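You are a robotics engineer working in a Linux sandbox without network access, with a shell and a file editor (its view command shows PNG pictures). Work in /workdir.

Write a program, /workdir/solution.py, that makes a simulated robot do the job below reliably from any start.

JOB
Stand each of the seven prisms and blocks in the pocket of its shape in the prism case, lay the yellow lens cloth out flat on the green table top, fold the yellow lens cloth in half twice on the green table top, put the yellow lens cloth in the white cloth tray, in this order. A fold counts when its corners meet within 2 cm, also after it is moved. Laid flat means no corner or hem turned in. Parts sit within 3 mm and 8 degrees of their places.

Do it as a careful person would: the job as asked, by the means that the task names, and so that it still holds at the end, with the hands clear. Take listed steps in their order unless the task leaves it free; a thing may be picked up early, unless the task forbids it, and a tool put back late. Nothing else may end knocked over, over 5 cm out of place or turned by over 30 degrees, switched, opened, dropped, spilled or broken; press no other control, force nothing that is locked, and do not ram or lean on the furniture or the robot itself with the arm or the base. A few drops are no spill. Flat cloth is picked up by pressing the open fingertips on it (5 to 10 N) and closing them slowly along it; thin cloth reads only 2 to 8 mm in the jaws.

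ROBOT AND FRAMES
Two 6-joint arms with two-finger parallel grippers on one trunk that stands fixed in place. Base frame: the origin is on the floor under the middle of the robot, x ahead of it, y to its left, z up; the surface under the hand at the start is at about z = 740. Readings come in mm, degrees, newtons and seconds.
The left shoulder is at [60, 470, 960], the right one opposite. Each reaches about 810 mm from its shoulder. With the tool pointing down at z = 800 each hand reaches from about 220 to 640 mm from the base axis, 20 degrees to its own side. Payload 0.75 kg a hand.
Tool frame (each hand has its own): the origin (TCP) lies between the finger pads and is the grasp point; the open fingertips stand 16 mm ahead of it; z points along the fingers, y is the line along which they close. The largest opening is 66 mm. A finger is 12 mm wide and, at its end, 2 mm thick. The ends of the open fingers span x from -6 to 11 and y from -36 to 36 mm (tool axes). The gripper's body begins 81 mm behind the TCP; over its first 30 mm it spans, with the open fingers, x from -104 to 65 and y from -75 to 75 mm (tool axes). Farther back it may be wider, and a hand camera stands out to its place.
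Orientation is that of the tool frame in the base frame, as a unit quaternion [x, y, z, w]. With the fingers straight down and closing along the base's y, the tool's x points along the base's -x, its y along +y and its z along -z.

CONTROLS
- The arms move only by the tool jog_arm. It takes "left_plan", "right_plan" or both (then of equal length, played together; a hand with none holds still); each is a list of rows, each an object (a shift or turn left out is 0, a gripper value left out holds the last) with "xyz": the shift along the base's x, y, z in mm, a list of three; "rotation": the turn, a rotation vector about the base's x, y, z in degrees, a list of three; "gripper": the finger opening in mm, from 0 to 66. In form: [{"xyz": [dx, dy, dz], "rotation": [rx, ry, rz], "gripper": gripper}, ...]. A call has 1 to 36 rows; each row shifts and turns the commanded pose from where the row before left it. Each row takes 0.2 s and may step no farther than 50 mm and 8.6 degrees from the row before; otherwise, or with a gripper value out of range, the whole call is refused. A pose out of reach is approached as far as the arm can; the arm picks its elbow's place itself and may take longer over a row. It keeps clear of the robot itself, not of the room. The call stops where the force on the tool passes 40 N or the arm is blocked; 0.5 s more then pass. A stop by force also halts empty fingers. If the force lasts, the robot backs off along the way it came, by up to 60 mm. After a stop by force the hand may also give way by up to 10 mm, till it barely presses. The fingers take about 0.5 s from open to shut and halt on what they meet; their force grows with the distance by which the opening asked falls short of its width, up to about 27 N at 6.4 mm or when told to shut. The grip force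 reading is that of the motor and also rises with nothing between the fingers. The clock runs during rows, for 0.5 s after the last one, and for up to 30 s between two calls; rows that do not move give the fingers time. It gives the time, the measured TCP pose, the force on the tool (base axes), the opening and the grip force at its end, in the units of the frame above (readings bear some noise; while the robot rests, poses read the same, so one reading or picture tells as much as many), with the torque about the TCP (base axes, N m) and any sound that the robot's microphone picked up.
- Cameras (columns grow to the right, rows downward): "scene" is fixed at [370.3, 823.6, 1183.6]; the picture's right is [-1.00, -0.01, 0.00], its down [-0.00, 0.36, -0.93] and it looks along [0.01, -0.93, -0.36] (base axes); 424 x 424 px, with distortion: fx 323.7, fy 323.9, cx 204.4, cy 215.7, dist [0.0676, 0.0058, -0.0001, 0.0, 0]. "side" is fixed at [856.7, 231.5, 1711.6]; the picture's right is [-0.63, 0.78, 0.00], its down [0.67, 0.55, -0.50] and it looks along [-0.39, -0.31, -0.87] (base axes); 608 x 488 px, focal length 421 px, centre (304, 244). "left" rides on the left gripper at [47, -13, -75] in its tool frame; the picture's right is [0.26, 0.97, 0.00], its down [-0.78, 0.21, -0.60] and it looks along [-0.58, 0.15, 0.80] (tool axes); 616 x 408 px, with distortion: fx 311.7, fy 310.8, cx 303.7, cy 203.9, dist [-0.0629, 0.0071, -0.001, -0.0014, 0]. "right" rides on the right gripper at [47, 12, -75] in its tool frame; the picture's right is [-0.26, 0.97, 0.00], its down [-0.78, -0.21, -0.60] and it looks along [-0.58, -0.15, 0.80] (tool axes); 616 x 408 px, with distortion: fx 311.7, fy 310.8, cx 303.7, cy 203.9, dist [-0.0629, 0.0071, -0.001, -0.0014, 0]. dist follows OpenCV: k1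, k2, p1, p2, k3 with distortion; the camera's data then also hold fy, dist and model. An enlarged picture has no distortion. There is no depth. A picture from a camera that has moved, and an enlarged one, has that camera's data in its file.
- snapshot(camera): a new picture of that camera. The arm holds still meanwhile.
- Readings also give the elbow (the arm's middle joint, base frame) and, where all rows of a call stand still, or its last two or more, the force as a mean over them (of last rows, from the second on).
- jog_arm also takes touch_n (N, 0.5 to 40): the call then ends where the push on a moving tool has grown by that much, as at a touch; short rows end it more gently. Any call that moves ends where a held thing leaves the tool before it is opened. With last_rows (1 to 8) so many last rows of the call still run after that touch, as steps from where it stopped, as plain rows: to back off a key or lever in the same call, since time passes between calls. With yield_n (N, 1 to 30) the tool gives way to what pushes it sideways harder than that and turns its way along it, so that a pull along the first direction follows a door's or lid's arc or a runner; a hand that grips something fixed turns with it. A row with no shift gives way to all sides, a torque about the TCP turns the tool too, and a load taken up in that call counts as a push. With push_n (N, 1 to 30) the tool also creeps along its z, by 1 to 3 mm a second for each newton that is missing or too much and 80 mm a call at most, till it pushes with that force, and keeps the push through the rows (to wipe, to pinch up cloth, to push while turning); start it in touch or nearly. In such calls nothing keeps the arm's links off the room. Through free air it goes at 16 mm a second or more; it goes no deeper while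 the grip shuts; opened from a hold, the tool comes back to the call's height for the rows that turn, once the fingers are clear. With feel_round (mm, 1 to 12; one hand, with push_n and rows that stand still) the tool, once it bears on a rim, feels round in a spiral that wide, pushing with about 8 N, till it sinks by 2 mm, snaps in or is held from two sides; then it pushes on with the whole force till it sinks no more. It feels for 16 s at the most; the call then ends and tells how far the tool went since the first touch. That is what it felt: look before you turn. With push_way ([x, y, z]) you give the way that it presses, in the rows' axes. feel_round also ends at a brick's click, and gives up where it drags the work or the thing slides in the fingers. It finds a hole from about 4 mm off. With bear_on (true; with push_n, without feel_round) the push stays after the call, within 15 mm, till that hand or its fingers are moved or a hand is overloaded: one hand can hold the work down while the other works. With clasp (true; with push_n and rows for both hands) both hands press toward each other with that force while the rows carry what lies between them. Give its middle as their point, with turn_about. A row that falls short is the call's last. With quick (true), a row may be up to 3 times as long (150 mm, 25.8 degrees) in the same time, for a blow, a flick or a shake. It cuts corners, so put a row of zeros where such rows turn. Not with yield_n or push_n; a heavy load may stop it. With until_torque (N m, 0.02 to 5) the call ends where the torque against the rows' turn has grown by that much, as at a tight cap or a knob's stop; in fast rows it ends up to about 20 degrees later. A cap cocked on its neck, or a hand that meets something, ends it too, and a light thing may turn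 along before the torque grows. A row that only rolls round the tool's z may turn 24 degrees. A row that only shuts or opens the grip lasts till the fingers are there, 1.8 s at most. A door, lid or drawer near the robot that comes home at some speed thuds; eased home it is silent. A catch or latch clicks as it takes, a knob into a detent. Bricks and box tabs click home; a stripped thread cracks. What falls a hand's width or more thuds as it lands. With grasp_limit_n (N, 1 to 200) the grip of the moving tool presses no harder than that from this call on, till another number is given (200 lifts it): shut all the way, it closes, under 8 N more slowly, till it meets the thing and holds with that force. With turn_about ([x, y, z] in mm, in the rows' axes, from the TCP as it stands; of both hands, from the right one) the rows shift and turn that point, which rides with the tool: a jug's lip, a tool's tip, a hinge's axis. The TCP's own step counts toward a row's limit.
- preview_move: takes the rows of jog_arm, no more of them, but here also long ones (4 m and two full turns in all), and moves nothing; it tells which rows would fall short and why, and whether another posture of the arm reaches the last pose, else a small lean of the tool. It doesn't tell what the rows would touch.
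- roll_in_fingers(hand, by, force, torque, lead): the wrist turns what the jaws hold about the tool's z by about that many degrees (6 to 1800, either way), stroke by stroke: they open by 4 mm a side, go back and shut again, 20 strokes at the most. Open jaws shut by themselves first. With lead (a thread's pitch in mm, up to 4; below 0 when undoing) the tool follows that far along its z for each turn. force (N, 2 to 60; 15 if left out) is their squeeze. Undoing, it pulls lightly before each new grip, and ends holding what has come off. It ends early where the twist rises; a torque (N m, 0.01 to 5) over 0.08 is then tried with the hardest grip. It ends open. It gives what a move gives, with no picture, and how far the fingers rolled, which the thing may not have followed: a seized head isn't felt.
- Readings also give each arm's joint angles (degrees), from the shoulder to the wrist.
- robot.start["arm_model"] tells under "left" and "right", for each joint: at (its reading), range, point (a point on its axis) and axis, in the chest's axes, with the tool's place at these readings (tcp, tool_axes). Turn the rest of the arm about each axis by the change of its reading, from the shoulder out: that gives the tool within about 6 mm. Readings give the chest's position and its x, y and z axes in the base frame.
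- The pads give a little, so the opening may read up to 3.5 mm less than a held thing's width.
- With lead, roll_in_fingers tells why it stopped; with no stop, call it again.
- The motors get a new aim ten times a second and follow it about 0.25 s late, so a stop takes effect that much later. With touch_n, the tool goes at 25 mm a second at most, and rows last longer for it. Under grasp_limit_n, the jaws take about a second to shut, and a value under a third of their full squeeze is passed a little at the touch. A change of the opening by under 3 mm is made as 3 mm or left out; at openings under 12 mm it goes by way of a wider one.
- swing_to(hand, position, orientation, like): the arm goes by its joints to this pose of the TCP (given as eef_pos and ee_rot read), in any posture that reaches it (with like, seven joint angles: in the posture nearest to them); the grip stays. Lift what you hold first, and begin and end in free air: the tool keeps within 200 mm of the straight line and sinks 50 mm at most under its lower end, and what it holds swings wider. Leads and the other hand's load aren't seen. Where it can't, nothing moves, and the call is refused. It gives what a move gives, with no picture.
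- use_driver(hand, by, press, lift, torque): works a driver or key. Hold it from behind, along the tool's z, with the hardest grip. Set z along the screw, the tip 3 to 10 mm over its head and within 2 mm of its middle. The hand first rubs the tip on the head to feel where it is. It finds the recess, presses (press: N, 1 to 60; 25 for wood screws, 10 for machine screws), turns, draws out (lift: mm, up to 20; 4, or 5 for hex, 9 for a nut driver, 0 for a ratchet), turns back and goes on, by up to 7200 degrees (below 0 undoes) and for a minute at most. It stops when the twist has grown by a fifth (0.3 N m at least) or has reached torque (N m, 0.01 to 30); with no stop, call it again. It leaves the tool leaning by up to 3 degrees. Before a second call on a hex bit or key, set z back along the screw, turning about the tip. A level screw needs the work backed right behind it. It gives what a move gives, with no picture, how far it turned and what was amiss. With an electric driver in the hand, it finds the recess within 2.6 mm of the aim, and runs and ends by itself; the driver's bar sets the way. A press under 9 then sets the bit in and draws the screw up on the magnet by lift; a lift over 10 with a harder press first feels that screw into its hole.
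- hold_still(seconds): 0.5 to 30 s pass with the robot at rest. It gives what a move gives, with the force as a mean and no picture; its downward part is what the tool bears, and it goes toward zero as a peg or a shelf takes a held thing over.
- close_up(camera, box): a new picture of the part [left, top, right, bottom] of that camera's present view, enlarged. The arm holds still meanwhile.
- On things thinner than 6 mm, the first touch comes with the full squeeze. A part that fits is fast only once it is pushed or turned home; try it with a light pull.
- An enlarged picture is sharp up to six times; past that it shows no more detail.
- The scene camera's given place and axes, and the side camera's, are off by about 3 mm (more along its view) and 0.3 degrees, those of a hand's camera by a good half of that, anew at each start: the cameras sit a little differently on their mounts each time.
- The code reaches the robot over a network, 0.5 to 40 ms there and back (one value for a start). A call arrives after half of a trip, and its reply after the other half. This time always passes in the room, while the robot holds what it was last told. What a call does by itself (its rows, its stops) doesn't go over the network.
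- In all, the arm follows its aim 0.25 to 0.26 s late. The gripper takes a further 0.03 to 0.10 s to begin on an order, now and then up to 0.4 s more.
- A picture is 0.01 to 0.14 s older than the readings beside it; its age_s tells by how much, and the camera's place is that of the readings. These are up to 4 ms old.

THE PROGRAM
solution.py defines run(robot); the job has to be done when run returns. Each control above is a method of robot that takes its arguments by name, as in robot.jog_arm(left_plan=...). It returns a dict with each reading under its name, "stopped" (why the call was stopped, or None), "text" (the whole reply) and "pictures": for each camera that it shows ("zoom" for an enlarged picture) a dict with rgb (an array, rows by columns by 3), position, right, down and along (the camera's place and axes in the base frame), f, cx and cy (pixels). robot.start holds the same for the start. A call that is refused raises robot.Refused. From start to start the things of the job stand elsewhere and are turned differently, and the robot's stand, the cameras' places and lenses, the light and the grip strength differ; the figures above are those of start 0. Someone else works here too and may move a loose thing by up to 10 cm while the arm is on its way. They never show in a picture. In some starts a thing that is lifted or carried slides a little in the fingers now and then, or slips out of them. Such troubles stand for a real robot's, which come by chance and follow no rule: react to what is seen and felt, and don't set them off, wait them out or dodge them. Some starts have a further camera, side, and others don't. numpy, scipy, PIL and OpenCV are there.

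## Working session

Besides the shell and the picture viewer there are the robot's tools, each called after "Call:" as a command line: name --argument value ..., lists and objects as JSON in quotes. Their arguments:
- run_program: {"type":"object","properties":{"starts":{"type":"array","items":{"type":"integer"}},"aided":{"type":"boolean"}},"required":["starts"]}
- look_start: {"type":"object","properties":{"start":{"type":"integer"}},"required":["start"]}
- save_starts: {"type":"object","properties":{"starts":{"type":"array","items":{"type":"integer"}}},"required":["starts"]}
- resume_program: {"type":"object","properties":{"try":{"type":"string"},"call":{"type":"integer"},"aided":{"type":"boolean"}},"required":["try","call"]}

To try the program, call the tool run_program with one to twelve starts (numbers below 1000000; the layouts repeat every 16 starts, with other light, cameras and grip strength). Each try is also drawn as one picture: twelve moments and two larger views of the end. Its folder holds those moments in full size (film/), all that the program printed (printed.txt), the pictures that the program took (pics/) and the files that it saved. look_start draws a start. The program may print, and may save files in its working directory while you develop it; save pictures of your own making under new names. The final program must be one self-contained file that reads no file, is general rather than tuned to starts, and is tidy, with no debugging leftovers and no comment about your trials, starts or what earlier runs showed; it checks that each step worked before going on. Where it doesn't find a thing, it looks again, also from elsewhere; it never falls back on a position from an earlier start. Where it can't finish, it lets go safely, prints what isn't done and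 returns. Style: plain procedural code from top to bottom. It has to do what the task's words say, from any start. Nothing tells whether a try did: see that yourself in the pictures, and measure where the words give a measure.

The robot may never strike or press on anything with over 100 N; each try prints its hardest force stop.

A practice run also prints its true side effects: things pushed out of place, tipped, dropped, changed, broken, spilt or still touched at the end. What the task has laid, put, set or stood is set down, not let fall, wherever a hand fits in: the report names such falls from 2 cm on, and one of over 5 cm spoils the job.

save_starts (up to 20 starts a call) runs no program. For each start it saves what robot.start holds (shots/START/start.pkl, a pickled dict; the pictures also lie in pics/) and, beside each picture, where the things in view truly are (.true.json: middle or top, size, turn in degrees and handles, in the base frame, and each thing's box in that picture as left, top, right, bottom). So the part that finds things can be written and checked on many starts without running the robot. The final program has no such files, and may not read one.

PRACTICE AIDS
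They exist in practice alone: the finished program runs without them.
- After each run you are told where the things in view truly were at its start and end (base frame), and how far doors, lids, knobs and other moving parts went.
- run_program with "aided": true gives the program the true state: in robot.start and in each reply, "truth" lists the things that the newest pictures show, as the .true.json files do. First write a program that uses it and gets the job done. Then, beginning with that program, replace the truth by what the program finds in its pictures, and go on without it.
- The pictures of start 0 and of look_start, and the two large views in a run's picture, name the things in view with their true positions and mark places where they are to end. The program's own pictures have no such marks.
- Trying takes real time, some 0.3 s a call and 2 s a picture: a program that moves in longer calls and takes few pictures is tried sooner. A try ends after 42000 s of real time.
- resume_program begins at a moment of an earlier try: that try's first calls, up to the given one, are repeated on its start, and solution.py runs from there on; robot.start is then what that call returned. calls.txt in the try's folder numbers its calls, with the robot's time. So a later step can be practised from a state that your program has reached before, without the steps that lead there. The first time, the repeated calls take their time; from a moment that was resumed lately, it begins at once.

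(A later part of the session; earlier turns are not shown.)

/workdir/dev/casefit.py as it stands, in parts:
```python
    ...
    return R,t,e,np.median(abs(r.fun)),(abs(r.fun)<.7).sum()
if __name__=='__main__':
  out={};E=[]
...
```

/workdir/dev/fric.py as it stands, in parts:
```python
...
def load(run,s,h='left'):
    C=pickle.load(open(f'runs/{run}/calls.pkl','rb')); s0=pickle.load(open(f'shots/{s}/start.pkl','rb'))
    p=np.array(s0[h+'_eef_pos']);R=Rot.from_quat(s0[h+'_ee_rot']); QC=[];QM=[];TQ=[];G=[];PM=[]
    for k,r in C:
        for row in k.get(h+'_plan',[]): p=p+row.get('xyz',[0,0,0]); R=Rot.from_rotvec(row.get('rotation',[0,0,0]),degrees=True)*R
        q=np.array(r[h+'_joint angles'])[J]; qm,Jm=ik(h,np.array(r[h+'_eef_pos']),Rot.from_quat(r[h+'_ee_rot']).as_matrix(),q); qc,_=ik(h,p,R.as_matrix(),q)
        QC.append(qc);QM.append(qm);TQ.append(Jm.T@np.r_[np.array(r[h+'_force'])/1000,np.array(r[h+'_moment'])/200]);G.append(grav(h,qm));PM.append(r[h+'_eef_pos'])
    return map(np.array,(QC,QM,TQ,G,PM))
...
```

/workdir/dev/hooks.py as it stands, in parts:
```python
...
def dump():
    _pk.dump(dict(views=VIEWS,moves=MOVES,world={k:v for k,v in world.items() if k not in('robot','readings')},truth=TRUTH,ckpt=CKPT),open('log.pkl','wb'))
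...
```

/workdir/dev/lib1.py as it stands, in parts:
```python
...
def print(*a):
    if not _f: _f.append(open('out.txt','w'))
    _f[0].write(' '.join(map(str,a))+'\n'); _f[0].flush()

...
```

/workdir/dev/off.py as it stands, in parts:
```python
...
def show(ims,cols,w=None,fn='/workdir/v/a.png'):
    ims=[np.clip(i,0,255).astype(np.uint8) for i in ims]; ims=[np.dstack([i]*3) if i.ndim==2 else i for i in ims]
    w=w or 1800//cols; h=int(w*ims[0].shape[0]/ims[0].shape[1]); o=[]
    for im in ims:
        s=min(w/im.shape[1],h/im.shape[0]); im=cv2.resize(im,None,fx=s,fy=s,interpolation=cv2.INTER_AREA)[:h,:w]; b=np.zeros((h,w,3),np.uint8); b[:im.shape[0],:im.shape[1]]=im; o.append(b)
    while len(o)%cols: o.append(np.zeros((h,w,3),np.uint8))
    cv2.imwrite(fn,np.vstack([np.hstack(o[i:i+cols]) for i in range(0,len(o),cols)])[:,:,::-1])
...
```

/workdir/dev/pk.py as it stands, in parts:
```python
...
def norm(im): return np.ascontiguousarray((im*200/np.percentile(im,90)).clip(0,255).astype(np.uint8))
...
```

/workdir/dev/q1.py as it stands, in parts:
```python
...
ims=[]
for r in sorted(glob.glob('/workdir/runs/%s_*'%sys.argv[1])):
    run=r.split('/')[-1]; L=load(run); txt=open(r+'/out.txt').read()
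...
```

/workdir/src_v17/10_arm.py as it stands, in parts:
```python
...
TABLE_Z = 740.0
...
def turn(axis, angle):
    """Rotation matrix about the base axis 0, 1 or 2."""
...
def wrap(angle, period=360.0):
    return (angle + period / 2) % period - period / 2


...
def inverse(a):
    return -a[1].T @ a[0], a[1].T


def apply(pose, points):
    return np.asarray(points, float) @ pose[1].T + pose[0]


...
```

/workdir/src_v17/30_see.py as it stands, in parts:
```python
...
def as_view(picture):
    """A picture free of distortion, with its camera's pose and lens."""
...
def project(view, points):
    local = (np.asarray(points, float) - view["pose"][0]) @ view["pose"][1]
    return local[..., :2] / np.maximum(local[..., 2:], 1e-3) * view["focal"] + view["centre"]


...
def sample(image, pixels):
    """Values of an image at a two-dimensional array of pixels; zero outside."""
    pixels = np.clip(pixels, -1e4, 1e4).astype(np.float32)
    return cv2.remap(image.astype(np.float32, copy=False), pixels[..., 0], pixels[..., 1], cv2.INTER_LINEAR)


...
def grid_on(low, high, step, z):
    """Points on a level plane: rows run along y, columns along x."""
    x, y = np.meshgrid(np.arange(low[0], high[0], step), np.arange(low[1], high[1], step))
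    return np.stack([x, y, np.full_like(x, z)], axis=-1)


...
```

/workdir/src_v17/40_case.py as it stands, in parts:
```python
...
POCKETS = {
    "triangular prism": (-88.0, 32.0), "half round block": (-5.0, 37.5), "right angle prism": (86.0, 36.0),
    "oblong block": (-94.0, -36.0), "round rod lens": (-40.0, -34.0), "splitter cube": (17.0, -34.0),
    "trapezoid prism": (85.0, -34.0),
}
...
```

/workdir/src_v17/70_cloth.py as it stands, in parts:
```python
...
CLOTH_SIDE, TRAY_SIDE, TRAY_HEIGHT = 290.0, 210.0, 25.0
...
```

View /workdir/runs/122_start205/film.png

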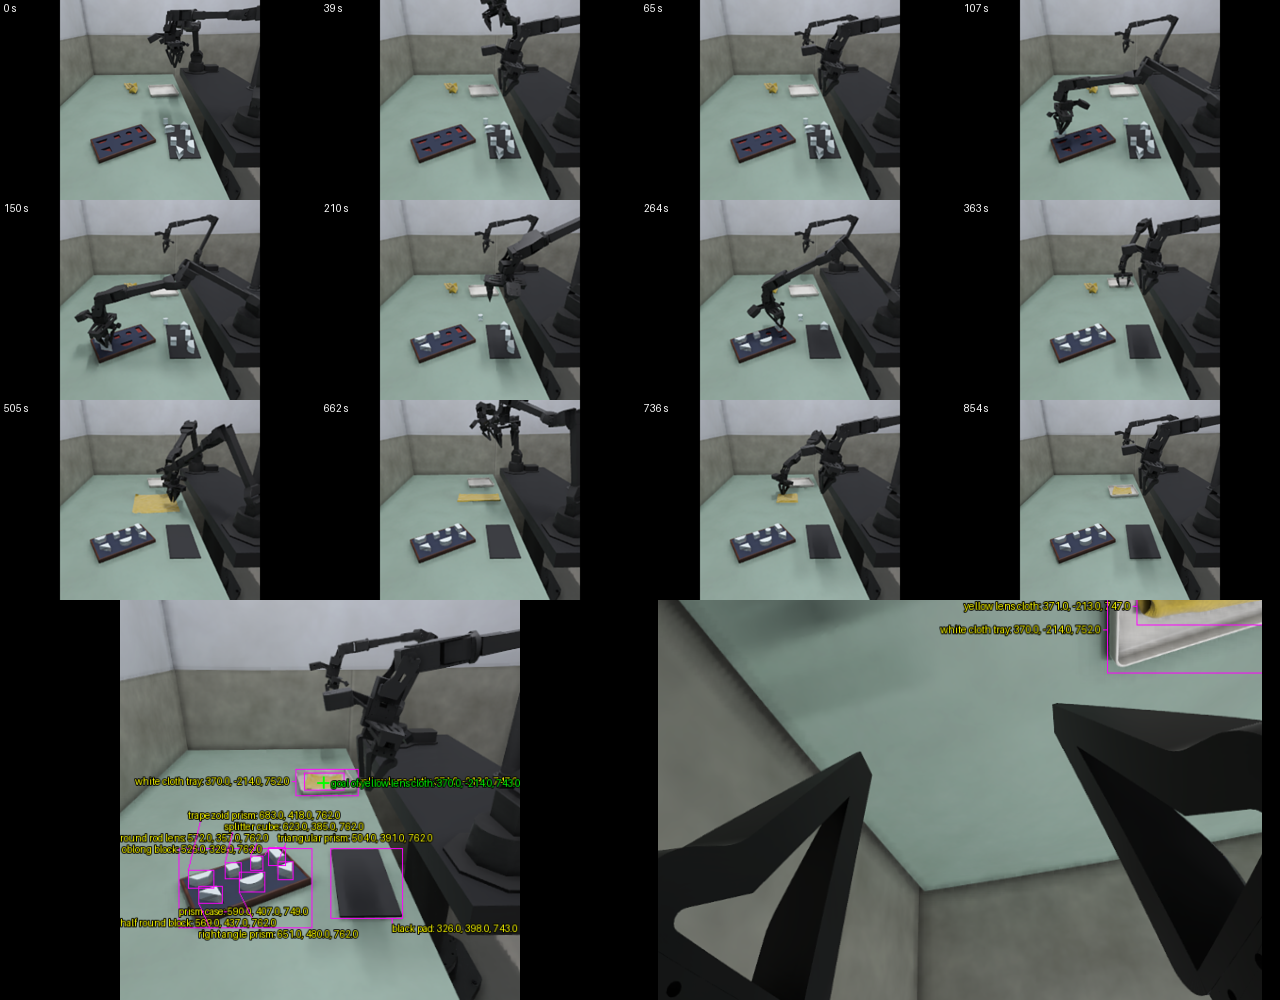

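```bash
cd /workdir && cat > dev/fin122.py <<'E'
exec(open('/workdir/dev/off.py').read())
# start: case, 7 prisms (x,y,turn), cloth middle, corners, tray before, tray after
D={
200:([559,353,95],[[537,267,-25],[522,345,95],[516,436,95],[603,263,95],[596,317,-75],[591,373,95],[585,441,95]],[423,-225],[[388,-138,751],[396,-146,749],[399,-133,747],[394,-134,754]],[393,-221,-102],[408,-219,-104]),
201:([577,388,-58],[[557,473,-177],[607,412,-57],[654,335,-58],[497,448,-58],[527,403,30],[558,355,-147],[594,298,-58]],[518,-71],[[579,-143,741],[571,-140,751],[596,-132,745],[573,-146,750]],[387,-147,-72],[355,-151,-64]),
202:([565,441,-11],[[487,495,-11],[568,478,-12],[658,458,-11],[467,424,-11],[520,415,-94],[576,404,-11],[642,391,-12]],[373,-197],[[301,-138,752],[309,-137,756],[307,-130,745],[304,-134,748]],[370,-211,-83],[369,-206,-83]),
203:([571,323,-114],[[633,386,126],[608,312,-114],[570,230,-114],[578,424,66],[557,373,-163],[534,321,-114],[506,259,-115]],[376,-243],[[302,-182,745],[306,-187,752],[298,-189,752],[303,-183,746]],[387,-244,-76],[378,-240,-75]),
204:([593,368,-179],[[677,339,60],[600,330,-179],[509,330,-180],[688,405,-179],[634,403,-77],[577,402,1],[509,401,-179]],[363,-241],[[294,-184,752],[294,-174,745],[290,-178,747],[287,-182,746]],[359,-247,-84],[361,-243,-85]),
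205:([590,407,29],[[504,391,-91],[569,437,29],[651,480,29],[526,329,29],[572,357,11],[623,385,-61],[683,418,29]],[371,-213],[[308,-141,745],[307,-148,752],[307,-146,755],[313,-147,752]],[368,-220,-85],[370,-214,-84]),
206:([534,258,-67],[[525,355,-127],[567,277,-68],[602,194,-67],[465,330,113],[488,281,-140],[510,229,112],[536,166,-68]],[363,-392],[[311,-314,746],[307,-315,751],[309,-317,758],[318,-309,745]],[339,-387,-101],[353,-385,-104]),
207:([563,137,53],[[491,88,-67],[530,156,53],[587,227,53],[537,40,-127],[567,85,-173],[601,130,53],[643,185,53]],[404,-431],[[348,-354,751],[348,-356,752],[348,-357,745],[345,-355,746]],[393,-432,-97],[403,-425,-97]),
208:([597,115,-122],[[677,168,-122],[632,98,-123],[583,22,-122],[618,213,-122],[590,166,154],[560,118,148],[523,60,-122]],[382,-447],[[319,-380,751],[326,-381,757],[328,-368,745],[322,-371,749]],[376,-453,-86],[381,-450,-88]),
209:([589,359,-54],[[569,452,-54],[617,385,-54],[669,309,-55],[506,414,127],[539,371,129],[572,325,-145],[612,270,-54]],[407,-248],[[365,-162,746],[369,-161,749],[376,-161,755],[371,-159,745]],[383,-244,-106],[405,-242,-109]),
210:([602,150,59],[[528,84,178],[567,164,59],[615,241,58],[584,50,-122],[610,97,-50],[640,146,-122],[675,204,58]],[357,-400],[[278,-350,746],[279,-353,751],[276,-356,752],[279,-357,753]],[369,-392,-79],[369,-388,-79]),
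211:([598,358,171],[[687,315,-69],[598,320,171],[508,336,171],[697,379,171],[644,385,15],[587,394,-99],[521,405,171]],[415,-172],[[371,-90,746],[367,-93,747],[376,-88,753],[371,-88,745]],[384,-163,-104],[403,-163,-105])}
N=['triangular prism','half round block','right angle prism','oblong block','round rod lens','splitter cube','trapezoid prism']; per=[60,360,360,180,1e-6,90,360]
print(TRAY_SIDE)
for s,(c,P,m,C,t0,t1) in D.items():
    f=(np.array([c[0],c[1],0.]),turn(2,c[2])); t=(np.array([t1[0],t1[1],0.]),turn(2,t1[2]))
    off=[np.linalg.norm(apply(inverse(f),[p[0],p[1],0])[:2]-POCKETS[n]) for n,p in zip(N,P)]
    print(s,'prisms off',np.round(off,1),'max turn %.0f'%max(abs(wrap(p[2]-c[2],q)) for p,q in zip(P,per)),'| corners %.1f'%pdist(C).max(),'| cloth in tray frame',apply(inverse(t),m+[0])[:2].round(),'corner reach',np.abs(apply(inverse(t),C)[:,:2]).max().round(),'| tray moved %.0f mm %.0f deg'%(np.hypot(t1[0]-t0[0],t1[1]-t0[1]),t1[2]-t0[2]))
E
python3 dev/fin122.py; ls runs/122_start205/pics | head -8; ls runs/122_start205/pics | tail -30 | tr '\n' ' '; cat runs/122_start205/pics/$(ls runs/122_start205/pics | grep json | tail -1)
```

```text
210.0
200 prisms off [5.  0.3 0.6 0.5 1.  0.4 0.6] max turn 0 | corners 13.5 | cloth in tray frame [ 2. 16.] corner reach 81.0 | tray moved 15 mm -2 deg
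201 prisms off [6.6 0.9 1.2 0.7 0.9 1.  0.8] max turn 1 | corners 27.4 | cloth in tray frame [ -0. 182.] corner reach 225.0 | tray moved 32 mm 8 deg
202 prisms off [6.2 1.1 2.6 1.2 0.8 0.9 0.4] max turn 1 | corners 13.2 | cloth in tray frame [-8.  5.] corner reach 83.0 | tray moved 5 mm 0 deg
203 prisms off [5.3 0.8 1.1 1.7 0.9 1.  0.7] max turn 1 | corners 10.7 | cloth in tray frame [ 2. -3.] corner reach 76.0 | tray moved 10 mm 1 deg
204 prisms off [4.8 1.5 1.4 1.8 1.6 1.6 1.7] max turn 1 | corners 12.2 | cloth in tray frame [-2.  2.] corner reach 75.0 | tray moved 4 mm -1 deg
205 prisms off [6.6 1.6 3.2 1.2 1.  1.7 2.2] max turn 0 | corners 11.2 | cloth in tray frame [-1.  1.] corner reach 79.0 | tray moved 6 mm 1 deg
206 prisms off [5.4 0.5 1.7 1.  1.1 0.7 0.5] max turn 1 | corners 17.7 | cloth in tray frame [ 4. 11.] corner reach 65.0 | tray moved 14 mm -3 deg
207 prisms off [6.8 0.4 1.1 1.8 1.  0.6 1.8] max turn 0 | corners 7.1 | cloth in tray frame [6. 2.] corner reach 66.0 | tray moved 12 mm 0 deg
208 prisms off [7.8 1.5 1.4 1.9 1.1 1.  0.9] max turn 1 | corners 17.8 | cloth in tray frame [-3.  1.] corner reach 84.0 | tray moved 6 mm -2 deg
209 prisms off [6.6 0.6 1.6 1.4 1.1 0.6 0.6] max turn 1 | corners 14.2 | cloth in tray frame [5. 4.] corner reach 67.0 | tray moved 22 mm -3 deg
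210 prisms off [7.2 1.1 1.3 1.  1.3 1.1 1.4] max turn 1 | corners 9.9 | cloth in tray frame [  9. -14.] corner reach 85.0 | tray moved 4 mm 0 deg
211 prisms off [7.5 0.9 0.6 0.5 1.2 0.5 1.6] max turn 0 | corners 11.9 | cloth in tray frame [ 6. 14.] corner reach 65.0 | tray moved 19 mm -1 deg
000_left.json
000_left.png
000_right.json
000_right.png
000_scene.json
000_scene.png
000_side.json
000_side.png
525_left.json 525_left.png 528_zoom.json 528_zoom.png 530_zoom.json 530_zoom.png 532_right.json 532_right.png 535_right.json 535_right.png 536_left.json 536_left.png 539_right.json 539_right.png 553_right.json 553_right.png 556_right.json 556_right.png 558_right.json 558_right.png 560_zoom.json 560_zoom.png 562_zoom.json 562_zoom.png 564_right.json 564_right.png 571_right.json 571_right.png 572_left.json 572_left.png {"position": [242.8, 53.3, 1205.0], "right": [0.043, 0.8503, -0.5245], "down": [0.9607, 0.1087, 0.2551], "along": [0.2739, -0.5149, -0.8122], "f": 311.7, "cx": 303.7, "cy": 203.9, "fy": 310.8, "dist": [-0.0629, 0.0071, -0.001, -0.0014, 0], "model": "radial", "age_s": 0.035}
```

```bash
cd /workdir && sed -n '/^# -* pictures/,/the prisms. shapes/p' solution.py | head -75; sed -n '/^def see_cloth/,/^def corners_along/p;/^def watch/,/^def see_cloth/p;/^def chart/,/^$/p' solution.py | head -90
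```

```text
# ---------------------------------------------------------------- pictures

def as_view(picture):
    """A picture free of distortion, with its camera's pose and lens."""
    rgb, focal = np.asarray(picture["rgb"]), float(picture["f"])
    centre = np.array([picture["cx"], picture["cy"]]) - 0.5
    if picture.get("dist") is not None:
        lens = np.array([[focal, 0, centre[0]], [0, picture.get("fy", focal), centre[1]], [0, 0, 1.0]])
        plain = np.array([[focal, 0, centre[0]], [0, focal, centre[1]], [0, 0, 1.0]])
        maps = cv2.initUndistortRectifyMap(lens, np.asarray(picture["dist"], float), None, plain,
                                           rgb.shape[1::-1], cv2.CV_32FC1)
        rgb = cv2.remap(rgb, *maps, cv2.INTER_CUBIC, borderMode=cv2.BORDER_REPLICATE)
    u, _, vt = np.linalg.svd(np.array([picture["right"], picture["down"], picture["along"]], float).T)
    return {"rgb": rgb.astype(np.float32), "focal": focal, "centre": centre,
            "pose": (np.array(picture["position"], float), u @ vt)}


def project(view, points):
    local = (np.asarray(points, float) - view["pose"][0]) @ view["pose"][1]
    return local[..., :2] / np.maximum(local[..., 2:], 1e-3) * view["focal"] + view["centre"]


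def inside(view, pixels, border=0.0):
    height, width = view["rgb"].shape[:2]
    return np.all((pixels >= border) & (pixels <= np.array([width, height]) - 1 - border), axis=-1)


def sample(image, pixels):
    """Values of an image at a two-dimensional array of pixels; zero outside."""
    pixels = np.clip(pixels, -1e4, 1e4).astype(np.float32)
    return cv2.remap(image.astype(np.float32, copy=False), pixels[..., 0], pixels[..., 1], cv2.INTER_LINEAR)


def bare_view(camera):
    """What a camera would see now, without taking the picture."""
    view = dict(world["lenses"][camera])
    if camera in HANDS:
        view["pose"] = compose(tool(camera), camera_mount(camera))
    return view


def look(camera, around=None):
    """Take a picture, enlarged on the points `around` if any are given."""
    whole, box = bare_view(camera), None
    if around is not None:
        size, pixels = np.array(whole["rgb"].shape[1::-1]), project(whole, around)
        low, high = np.clip(pixels.min(axis=0), 0, size), np.clip(pixels.max(axis=0), 0, size)
        half = size * max(((high - low) / size).max(), 1 / 6) / 2
        middle = np.clip((low + high) / 2, half, size - half)
        if half[0] < 0.42 * size[0]:
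            box = [int(round(v)) for v in np.r_[middle - half, middle + half]]
    if box is None:
        view = as_view(world["robot"].snapshot(camera=camera)["pictures"][camera])
    else:
        view = as_view(world["robot"].close_up(camera=camera, box=box)["pictures"]["zoom"])
    view["camera"] = camera
    if camera in HANDS:
        view.update(pose=whole["pose"], q=world[camera]["q"].copy(), opening=opening(camera))
    return view


def grid_on(low, high, step, z):
    """Points on a level plane: rows run along y, columns along x."""
    x, y = np.meshgrid(np.arange(low[0], high[0], step), np.arange(low[1], high[1], step))
    return np.stack([x, y, np.full_like(x, z)], axis=-1)


def edge_normals(view, points, tangents):
    """Pixels of points on edges, and the edges' normals in the picture."""
    pixels = project(view, points)
    along = unit(project(view, points + 0.1 * tangents) - pixels)
    return pixels, np.c_[-along[:, 1], along[:, 0]]


def edge_slopes(view, points, normals, pivot):
def watch(spot):
    """Pictures of a spot of the table from high above, taken by the hands that are near enough."""
    target, goals = lifted(spot, TABLE_Z), {}
    near = sorted(HANDS, key=lambda hand: reach_to(hand, target))
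    near = near if reach_to(near[1], target) <= 770.0 else near[:1]
    for hand in near:
        outward = heading(target - world[hand]["shoulder"])
        options = (viewpoint(hand, target, distance, sight_line(outward, tilt), (305, 95 + 50 * len(near)), outward)
                   for distance, tilt in ((510.0, 18.0), (460.0, 5.0), (435.0, -8.0), (380.0, -15.0)))
        goals[hand] = next((q for q in options if q is not None), None)
    near = [hand for hand in near if goals[hand] is not None]
    if len(near) == 2 and apart_at(goals) < 30.0:
        near = near[:1]
    swing_all({hand: goals[hand] if hand in near else rest(hand) for hand in HANDS})
    return [look(hand) for hand in near]


def chart(views, region=True):
def chart(views, region=True):
    """Maps of the cloth within a region, of the bare table and of all that the views show."""
    """Maps of the cloth within a region, of the bare table and of all that the views show."""
    yellow, seen = share_seen(views, [cloth_mask(view) for view in views], MAP)
    yellow, seen = share_seen(views, [cloth_mask(view) for view in views], MAP)
    green = share_seen(views, [table_and_glass(view)[0] for view in views], MAP)[0]
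    green = share_seen(views, [table_and_glass(view)[0] for view in views], MAP)[0]
    return largest_patch(region & (yellow > np.maximum(0.3, 1.1 * green))), green > 0.3, seen > 0.5
    return largest_patch(region & (yellow > np.maximum(0.3, 1.1 * green))), green > 0.3, seen > 0.5



def see_cloth():
def see_cloth():
    """The cloth's outline, from as many views as it takes to see all of it; None if it is nowhere on the table."""
    views, spot, outline = [], world["cloth"], None
    elsewhere = [(450, -50), (520, -380), (520, 250), (680, -250), (420, -600), (420, 550)]
    for _ in range(7):
        views += watch(spot)
        cloth, _, seen = chart(views)
        if cloth.sum() * MAP_STEP ** 2 < 5000.0:
            spot = elsewhere[0]
            elsewhere = elsewhere[1:] + [spot]
            continue
        outline, world["cloth"] = outline_of(cloth), MAP[cloth].mean(axis=0)
        cut = outline[map_at(depth_in(seen), outline) < 3.0]
        if len(cut) < 3:
            break
        spot = cut[np.linalg.norm(cut - spot[:2], axis=1).argmax()]
    return outline


def area_of(outline):
    return cv2.contourArea(outline.astype(np.float32))


def four_corners(outline, out):
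    """An outline's four corners, counter-clockwise from the far left one as seen along the heading `out`."""
    yaw = out + wrap(cv2.minAreaRect(outline.astype(np.float32))[2] - out, 90.0)
    return [{"at": outline[(outline @ bearing(yaw + angle)[:2]).argmax()], "inward": yaw + angle + 180.0, "angle": 90.0}
            for angle in (45.0, 135.0, 225.0, 315.0)]


def shape_of(outline, corners):
    """The lengths of the left, near, right and far side between corners, and how far the outline strays from them."""
    points = np.array([corner["at"] for corner in corners])
    stray = max(abs(cv2.pointPolygonTest(points.astype(np.float32), point, True)) for point in outline.tolist())
    return np.linalg.norm(np.roll(points, -1, axis=0) - points, axis=1), stray


def quadrangle(outline, out):
    """Where lines along an outline's four sides meet, counter-clockwise from the far left as seen along `out`."""
    ends, lines = np.array([corner["at"] for corner in four_corners(outline, out)]), []
    for first, last in zip(ends, np.roll(ends, -1, axis=0)):
        length, along = np.linalg.norm(last - first), unit(last - first)
        x, y = np.array([along, [-along[1], along[0]]]) @ (outline - (first + last) / 2).T
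        own = (np.abs(x) < 0.5 * length - 14.0) & (np.abs(y) < 35.0)
        dx, dy, *point = cv2.fitLine((outline[own] if own.sum() > 5 else np.array([first, last])).astype(np.float32),
                                     cv2.DIST_HUBER, 1.5, 0.01, 0.01).ravel()
        lines.append([-dy, dx, dy * point[0] - dx * point[1]])
    meetings = np.cross(np.roll(lines, 1, axis=0), lines)
    return meetings[:, :2] / (meetings[:, 2:] + 1e-9)


def corner_of(outline, quad, k):
    """A corner of the cloth's quadrangle, with how far the cloth stops short of it and how blunt it is there."""
    inward = heading(unit(quad[k - 1] - quad[k]) + unit(quad[(k + 1) % 4] - quad[k]))
    depth, across = ((outline - quad[k]) @ turn(2, inward)[:2, :2]).T
    return {"at": quad[k], "inward": inward, "angle": 90.0, "short": depth.min(),
            "blunt": np.ptp(across[depth < depth.min() + 9.0]) - 18.0}
```

```bash
cd /workdir && sed -n '/^# End faces/,/^def /p' solution.py | head -50; cat > /tmp/x.py <<'E'
import io,contextlib
with contextlib.redirect_stdout(io.StringIO()): exec(open('/workdir/dev/fin122.py').read())
A=[]
for s,(c,P,m,C,t0,t1) in D.items():
    f=(np.array([c[0],c[1],0.]),turn(2,c[2]))
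    o=np.array([apply(inverse(f),[p[0],p[1],0])[:2]-POCKETS[n] for n,p in zip(N,P)]); A.append(o)
    print(s,o[1:].round(1).tolist(),'right angle rel. others',(o[2]-o[[1,3,4,5,6]].mean(0)).round(1))
print(np.mean(A,0).round(1).tolist())
E
python3 /tmp/x.py; find runs -name log.pkl | wc -l; python3 -c "
import json;d=json.load(open('/workdir/shots/13/pics/000_side.true.json'));print(str(d)[:1500])"
```

```text
# End faces, counter-clockwise, as they lie in the case.
OUTLINES = {
    "triangular prism": arc(23.09, 210, 450, 3),
    "half round block": arc(27, 0, 180, 13) - [0, 13.5],
    "right angle prism": np.array([[-18.0, -18], [18, -18], [-18, 18]]),
    "oblong block": np.array([[-11.0, -23], [11, -23], [11, 23], [-11, 23]]),
    "round rod lens": arc(13, 0, 345, 24),
    "splitter cube": np.array([[-12.5, -12.5], [12.5, -12.5], [12.5, 12.5], [-12.5, 12.5]]),
    "trapezoid prism": np.array([[-26.0, -10], [26, -10], [12, 10], [-12, 10]]),
}
POCKETS = {
    "triangular prism": (-88.0, 32.0), "half round block": (-5.0, 37.5), "right angle prism": (86.0, 36.0),
    "oblong block": (-94.0, -36.0), "round rod lens": (-40.0, -34.0), "splitter cube": (17.0, -34.0),
    "trapezoid prism": (85.0, -34.0),
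}
PERIODS = {"triangular prism": 120, "oblong block": 180, "splitter cube": 90, "round rod lens": 15}
PRISM_LENGTH, POCKET_PLAY, POCKET_DEPTH = 30.0, 0.9, 10.0
FOAM_Z = TABLE_Z + 17.0
FOAM = np.array([[-120.0, -70], [120, -70], [120, 70], [-120, 70]])
CASE_HALF = np.array([127.0, 77.0, 1.0])


def grown(outline, by):
200 [[0.3, 0.1], [0.4, -0.4], [0.5, 0.0], [0.9, 0.3], [0.1, 0.4], [0.4, 0.4]] right angle rel. others [-0.  -0.6]
201 [[0.5, 0.7], [-0.2, 1.2], [0.7, -0.0], [0.8, -0.5], [0.9, 0.4], [0.3, 0.7]] right angle rel. others [-0.9  1. ]
202 [[0.9, -0.6], [2.0, -1.6], [1.0, 0.6], [0.8, -0.1], [0.9, -0.2], [0.1, -0.4]] right angle rel. others [ 1.3 -1.4]
203 [[-0.0, 0.8], [-0.6, 0.9], [-1.1, 1.3], [0.0, 0.9], [-0.1, 1.0], [-0.1, 0.7]] right angle rel. others [-0.4 -0. ]
204 [[-1.3, 0.6], [-1.3, 0.5], [-1.6, 0.7], [-1.6, -0.3], [-1.6, -0.3], [-1.6, -0.5]] right angle rel. others [0.2 0.5]
205 [[1.2, -1.1], [2.7, -1.7], [0.2, -1.2], [0.0, -1.0], [1.2, -1.2], [1.7, -1.5]] right angle rel. others [ 1.9 -0.5]
206 [[0.4, 0.3], [-0.5, 1.6], [0.8, 0.6], [0.9, 0.6], [0.3, 0.6], [0.5, -0.1]] right angle rel. others [-1.1  1.2]
207 [[0.3, 0.3], [0.3, -1.0], [0.9, -1.6], [0.9, -0.5], [0.3, -0.6], [1.5, -1.0]] right angle rel. others [-0.4 -0.3]
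208 [[0.9, 1.2], [0.3, 1.4], [-0.2, 1.9], [0.5, 1.0], [0.1, 1.0], [0.9, 0.4]] right angle rel. others [-0.1  0.3]
209 [[0.4, 0.4], [1.5, -0.7], [0.7, 1.2], [0.9, 0.6], [0.5, 0.3], [0.5, 0.3]] right angle rel. others [ 0.9 -1.2]
210 [[-1.0, -0.3], [-1.3, -0.3], [-1.0, -0.1], [-1.3, -0.2], [-0.9, -0.6], [-1.1, -0.8]] right angle rel. others [-0.2  0.1]
211 [[-0.9, 0.0], [-0.5, -0.2], [-0.5, -0.2], [-1.2, 0.1], [-0.5, 0.2], [-1.6, -0.4]] right angle rel. others [ 0.4 -0.1]
[[1.2, -0.4], [0.1, 0.2], [0.2, -0.0], [0.0, 0.3], [0.1, 0.1], [0.1, 0.1], [0.1, -0.2]]
150
{'time_s': 0.0, 'things': [{'name': 'prism case', 'centre': [589.0, 407.0, 749.0], 'size': [254.0, 154.0, 19.0], 'yaw': 28.0, 'tilt': 0, 'foot_top_z': [740.0, 759.0], 'box': [168, 304, 315, 429]}, {'name': 'triangular prism', 'centre': [302.0, 316.0, 761.0], 'size': [40.0, 34.0, 30.0], 'yaw': -66.0, 'tilt': 0, 'foot_top_z': [746.0, 776.0], 'box': [350, 274, 368, 295]}, {'name': 'half round block', 'centre': [298.0, 473.0, 761.0], 'size': [54.0, 27.0, 30.0], 'yaw': -99.0, 'tilt': 0, 'foot_top_z': [746.0, 776.0], 'box': [385, 321, 404, 351]}, {'name': 'right angle prism', 'centre': [359.0, 509.0, 761.0], 'size': [36.0, 36.0, 30.0], 'yaw': -39.0, 'tilt': 0, 'foot_top_z': [746.0, 776.0], 'box': [366, 346, 385, 374]}, {'name': 'oblong block', 'centre': [294.0, 393.0, 761.0], 'size': [22.0, 46.0, 30.0], 'yaw': -11.0, 'tilt': 0, 'foot_top_z': [746.0, 776.0], 'box': [367, 296, 385, 323]}, {'name': 'round rod lens', 'centre': [385.0, 257.0, 758.0], 'size': [26.0, 26.0, 30.0], 'yaw': -56.0, 'tilt': 15, 'foot_top_z': [739.0, 777.0], 'box': [304, 272, 317, 290]}, {'name': 'splitter cube', 'centre': [365.0, 435.0, 761.0], 'size': [25.0, 25.0, 30.0], 'yaw': -95.0, 'tilt': 0, 'foot_top_z': [746.0, 776.0], 'box': [346, 323, 362, 344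]}, {'name': 'trapezoid prism', 'centre': [375.0, 337.0, 761.0], 'size': [52.0, 20.0, 30.0], 'yaw': -167.0, 'tilt': 0, 'foot_top_z': [746.0, 776.0], 'box': [322, 293, 342, 315]}, {'name': 'yellow lens cloth', 'centre': [611.0, -298.0, 755.0], 'corners': [[643.0, -
```

```bash
cd /workdir && grep -n "^def " solution.py | sed -n '/survey/,/stand_prisms/p' | cut -c1-100; sed -n '/^def set_down/,/seeing the cloth and the tray/p' solution.py
```

```text
1167:def survey(closely):
1187:def free_spots(name, near):
1203:def on_table(name, spot, ways):
1209:def on_ends(name):
1213:def on_sides(name):
1221:def table_transfers(name, pose, spots, ways):
1230:def tipping_transfers(name, pose, spots):
1243:def standing_transfers(name, pose, spots):
1247:def way_round(name, pose):
1264:def holding():
1268:def approach(name, hold, gape):
1290:def pick(name, hold, width):
1307:def raise_load(name, held):
1312:def carry(name, held, goal):
1319:def see_held(view, name, held, above=-np.inf):
1330:def see_pocket(view, name, held):
1341:def let_go(by=10.0):
1346:def slip_from_under():
1356:def set_down(name, held, goal):
1373:def put_aside(name, held):
1389:def misplacement(name, pose, goal):
1397:def insert(name, held, yaw):
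1434:def check_seats():
1445:def next_transfer(failures):
1459:def move_prism(name, transfer, detour):
1479:def stand_prisms():
def set_down(name, held, goal):
    """Set the held prism on the table at `goal` and see how it rests. Tells whether it got there."""
    if not carry(name, held, goal):
        return False
    held = see_held(look("left"), name, held) or held
    for pose in (compose(goal, inverse(held)), tool("left")):
        height = apply(compose(pose, held), corners_of(name))[:, 2].min() - TABLE_Z
        if move({"left": [shifted(pose, (5.0 - height) * UP)]}, 10.0):
            break
    move({"left": [shifted(tool("left"), -7.0 * UP)]}, 2.0)
    if 0.5 < abs(goal[1][2, 2]) < 0.9:
        slip_from_under()
    let_go(16.0)
    examine([lifted(apply(goal, centroid(name)), TABLE_Z + 15.0)], [])
    return True


def put_aside(name, held):
    """Get the held prism out of the hand: onto the bare table or, failing that, straight down."""
    points = obstacles(name)
    for ways, spot in itertools.product((on_ends(name), on_sides(name)), free_spots(name, tool("left")[0])):
        costs = [(strain(compose(goal, inverse(held)), opening("left") + 10.0, points, 40.0 * UP), goal)
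                 for goal in on_table(name, spot, ways)]
        costs = [(cost + 0.2 * gap(goal, compose(tool("left"), held))[1], goal)
                 for cost, goal in costs if cost is not None]
        if not holding() or costs and set_down(name, held, min(costs, key=lambda option: option[0])[1]):
            return
    floor = FOAM_Z if over_case(tool("left")[0], 15.0) else TABLE_Z
    lowest = apply(compose(tool("left"), held), corners_of(name))[:, 2].min()
    move({"left": [shifted(tool("left"), (floor - lowest) * UP)]}, 5.0)
    let_go(16.0)


def misplacement(name, pose, goal):
    """How far the corners of a prism's foot are, at worst, from being right over those of `goal`."""
    foot = corners_of(name)[:len(OUTLINES[name])]
    if name == "round rod lens":
        foot = foot.mean(axis=0, keepdims=True)
    return np.linalg.norm((apply(pose, foot) - apply(goal, foot))[:, :2], axis=1).max()


def insert(name, held, yaw):
    """Stand the held prism in its pocket. Gives None when it is in, else its last known pose in the tool's frame."""
    def lower_to(height, speed):
        return move({"left": [compose(shifted(seat(name, yaw), (POCKET_DEPTH + height) * UP), inverse(held))]}, speed)

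    def height_now():
        return compose(tool("left"), held)[0][2] - seat(name)[0][2] - POCKET_DEPTH

    def measure():
        nonlocal held
        view = look("left")
        seen = see_held(view, name, held, FOAM_Z + 0.5)
        held = seen or held
        return seen is not None and see_pocket(view, name, held)

    if not (carry(name, held, seat(name, yaw)) and measure()):
        if not (holding() and locate_case() and carry(name, held, seat(name, yaw)) and measure()):
            return held
    for _ in range(6):
        if not (lower_to(5.0, 10.0) and measure() or lower_to(25.0, 10.0) and measure() and lower_to(5.0, 10.0)):
            break
        for tries in range(14):
            lower_to(2.0, 5.0)
            if misplacement(name, compose(tool("left"), held), seat(name, yaw)) < 0.4 + 0.04 * tries:
                break
        lower_to(-5.0, 2.0)
        if height_now() < -2.2:
            lower_to(-POCKET_DEPTH, 3.0)
            lower_to(-POCKET_DEPTH - 4.0, 2.0)
            held = see_held(look("left"), name, held, FOAM_Z + 0.5) or held
            if height_now() < 2.5 - POCKET_DEPTH and holding():
                let_go()
                return None
    raise_load(name, held)
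    return held


def check_seats():
    """Look at the case from three sides and keep as seated only the prisms that stand right in their pockets."""
    views = [view for view in (look_at_case(*way) for way in ((-60, 30), (60, 30), (0, 10))) if view]
    for name, yaw in list(world["seated"].items()):
        goal = seat(name, yaw)
        patches = [patch_of(view, goal[0]) for view in views if shows(view, goal[0])]
        pose, share = track_prism(patches, name, goal, 4.0, above=FOAM_Z + 1.0)
        if share < 0.5 or gap(pose, goal)[0] > 3.5 or pose[1][2, 2] < np.cos(np.radians(6.0)):
            del world["seated"][name]


def next_transfer(failures):
    """The prism to move next, its transfer, and whether that is a way round; three times None if there is none.

    Prisms whose transfers have failed come last. Else straight ones come first, off the case and to the far pockets.
    """
    order = [(failures.count(name), detour, not over_case(pose[0]), -reach_to("left", seat(name)[0]), name)
             for name, pose in world["loose"].items() for detour in {is_lying(pose), True}]
    for _, detour, _, _, name in sorted(order):
        transfer = (way_round if detour else way_home)(name, world["loose"][name])
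        if transfer:
            return name, transfer, detour
    return None, None, None


def move_prism(name, transfer, detour):
    """Carry out a prism's transfer. Tells whether it is then in its pocket or, after a way round, seen on the table."""
    _, hold, width, goal = transfer
    held = pick(name, hold, width)
    if held is None:
        return False
    if not detour:
        yaw = heading((world["case"][1].T @ goal[1])[:, 0])
        held = insert(name, held, yaw)
        world["case"] = level(world["case"])
        if held is None:
            world["seated"][name] = yaw
            return True
    elif set_down(name, held, goal):
        return name in world["loose"]
    if holding():
        put_aside(name, held)
    return False


def stand_prisms():
    """Bring all prisms into their pockets. Tells whether they are seen to stand there."""
    failures = []
    for _ in range(32):
        if not world["loose"]:
            survey(len(set(failures)) < len(failures))
        name, transfer, detour = next_transfer(failures)
        if not (transfer and move_prism(name, transfer, detour)):
            failures.append(name)
            world["loose"] = {}
        if len(world["seated"]) == len(OUTLINES) or name is None:
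            check_seats()
        if len(world["seated"]) == len(OUTLINES) or failures.count(None) == 5:
            break
    return len(world["seated"]) == len(OUTLINES)


# ---------------------------------------------------------------- seeing the cloth and the tray
```

```bash
cd /workdir && cat > dev/flat122.py <<'E'
exec(open('/workdir/dev/off.py').read())
from PIL import Image
def V(j):
    d=json.load(open(j)); d['rgb']=np.array(Image.open(j[:-4]+'png').convert('RGB')); return as_view(d)
def yel(im):
    return (im[...,0]>1.5*im[...,2]+5)&(im[...,1]>1.3*im[...,2])&(im[...,0]>60)
G=grid_on((150,-800),(850,400),4.0,TABLE_Z+2)
def top(v,G): return np.dstack([sample(v['rgb'][...,k],project(v,G)) for k in range(3)])
def highs(s):
    J=sorted(glob.glob('/workdir/runs/%s/pics/*_right.json'%s),key=lambda j:int(j.split('/')[-1].split('_')[0]))
    return [j for j in J if json.load(open(j))['position'][2]>1080]
if __name__=='__main__' and len(sys.argv)>1:
  A=[];B=[]
  for r in sorted(glob.glob('/workdir/runs/%s_*'%sys.argv[1])):
    s=r.split('/')[-1]; first=True
    for j in highs(s)[::-1]:
        v=V(j); m=yel(top(v,G)); a=m.sum()*16/290**2
        if a>0.2 and (first or a>0.85):
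            c=G[m].mean(0); im=np.ascontiguousarray(np.clip(top(v,grid_on(c[:2]-185,c[:2]+185,0.85,TABLE_Z+2)),0,255).astype(np.uint8)[::-1])
            cv2.putText(im,'%s %.2f'%(s[-3:],a),(5,20),0,0.6,(0,0,255),2); (B if first else A).append(im)
            if not first: break
            first=False
  show(A,4,400); show(B,4,340,'/workdir/v/b.png')
E
python3 dev/flat122.py 122
```

```text
(no output)
```

View /workdir/v/a.png

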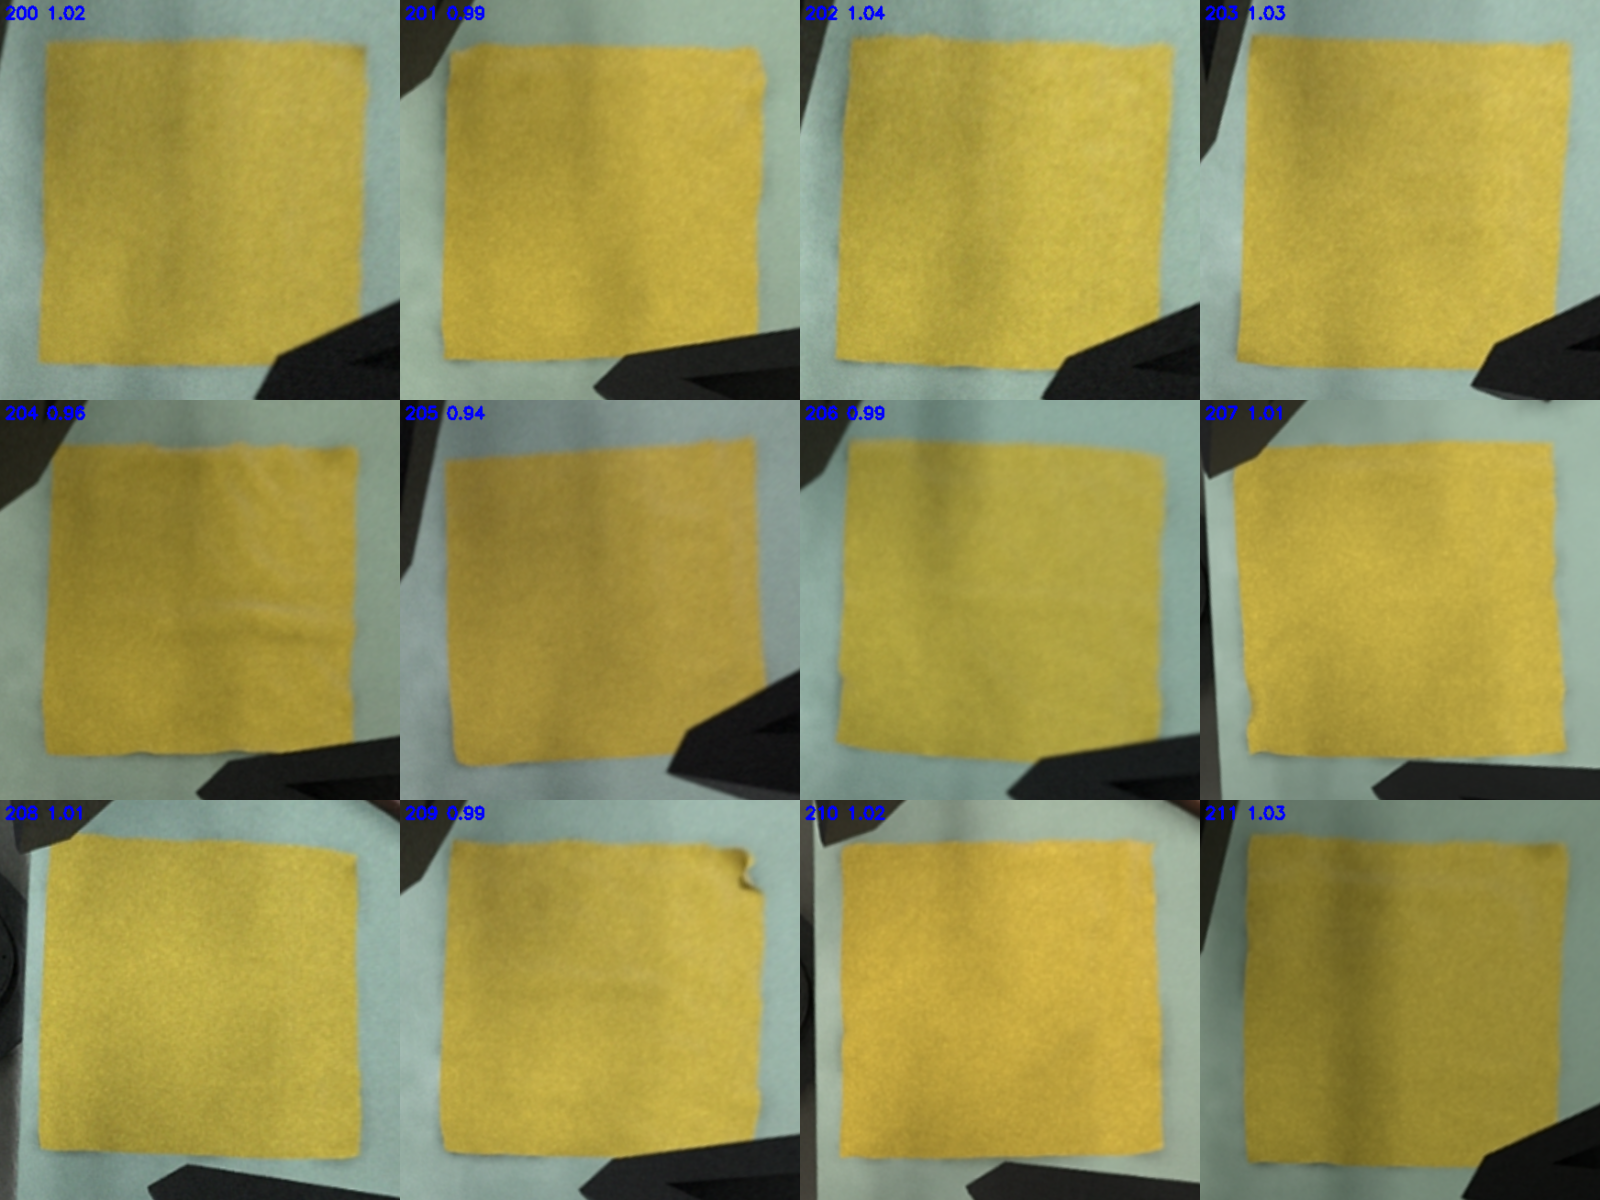

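View /workdir/v/b.png

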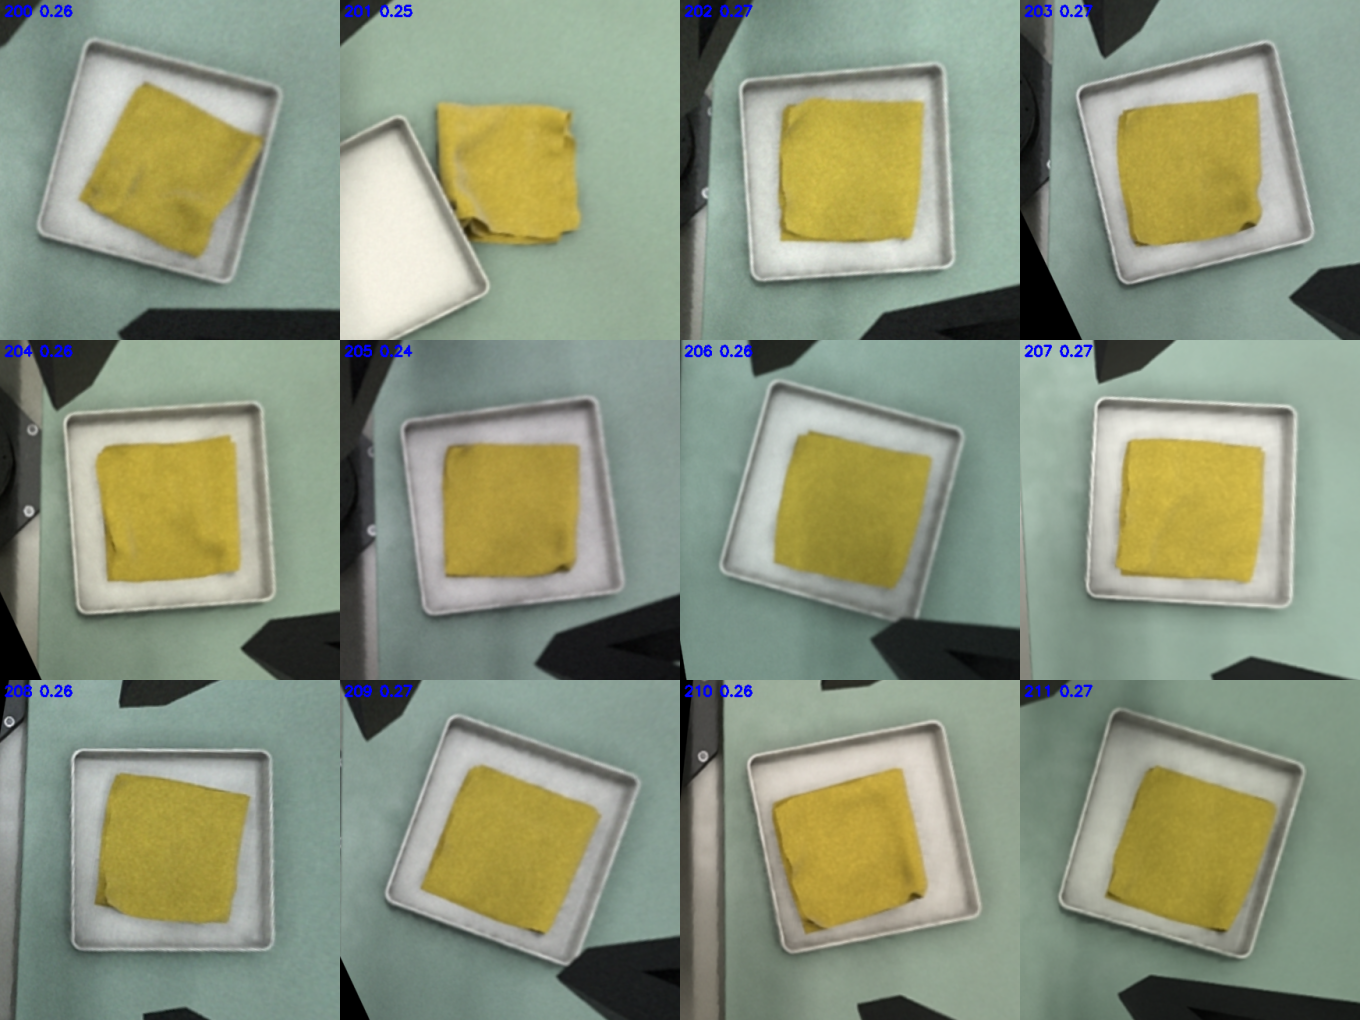

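```bash
cd /workdir && cat > /tmp/y.py <<'E'
import sys; sys.argv=['x']
exec(open('/workdir/dev/flat122.py').read())
def seq(s):
    out=[]
    for j in highs(s):
        v=V(j); m=yel(top(v,G)); a=m.sum()*16/290**2
        if a>0.15:
            P=G[m][:,:2].astype(np.float32); (cx,cy),(w,h),_=cv2.minAreaRect(P); fill=m.sum()*16/(w*h+1)
            k='F' if a>0.88 else 'S' if 0.42<a<0.58 and fill>0.85 else 'P' if a<0.32 and fill>0.8 and max(w,h)<190 else '.'
            if k=='P' and cy<-330: k='T'
            out.append((k,j,np.array([cx,cy])))
    return out
R={}
for s in ('201','202','204','206','209','210'):
    R[s]=seq('122_start'+s); print(s,''.join(k for k,_ in itertools.groupby(x[0] for x in R[s])))
def crop(j,c,r=185,t=''):
    im=np.ascontiguousarray(np.clip(top(V(j),grid_on(c-r,c+r,r/200,TABLE_Z+2)),0,255).astype(np.uint8)[::-1]); cv2.putText(im,t,(5,25),0,0.8,(0,0,255),2); return im
q=R['201']; A=[crop(j,c,170 if k=='S' else 120,k+' '+j.split('/')[-1][:-11]) for (k,j,c),n in zip(q,q[1:]+[('.',)]) if k in 'SPT' and n[0] in '.F']
show(A,6,290)
pickle.dump(R,open('/tmp/R.pkl','wb'))
q=R['209']; k,j,c=[x for x in q if x[0]=='F'][-1]; n=int(j.split('/')[-1].split('_')[0])
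J=sorted((f for f in glob.glob('/workdir/runs/122_start209/pics/*_left.json') if n-45<int(f.split('/')[-1].split('_')[0])<=n+1),key=lambda j:int(j.split('/')[-1].split('_')[0]))
show([crop(f,c,185,f.split('/')[-1][:-5]) for f in J[-3:]+[j]]+[crop(f,c+125,60) for f in J[-3:]+[j]],4,400,'/workdir/v/b.png')
E
python3 /tmp/y.py
```

```text
201 .F.F.F.T.F.F.F.F.T.F.F.T.F.F.T.F.T.F.F.F.T.F.F.F.
202 .FSP.F.FSP.FSPT.FSP.FSP.FSPTP
204 .FSP.FS.SP.F.SP.FSP.FSPT.FS.F.FS.FS.FSPTP
206 .FS.F.FSP.FSFSP.FSPT
209 .FSPT.FSP.FS.F.FSP.FSPTP
210 .F.T.F.F.F.F.F.F.F.F.F.F.F.T.F.T
```

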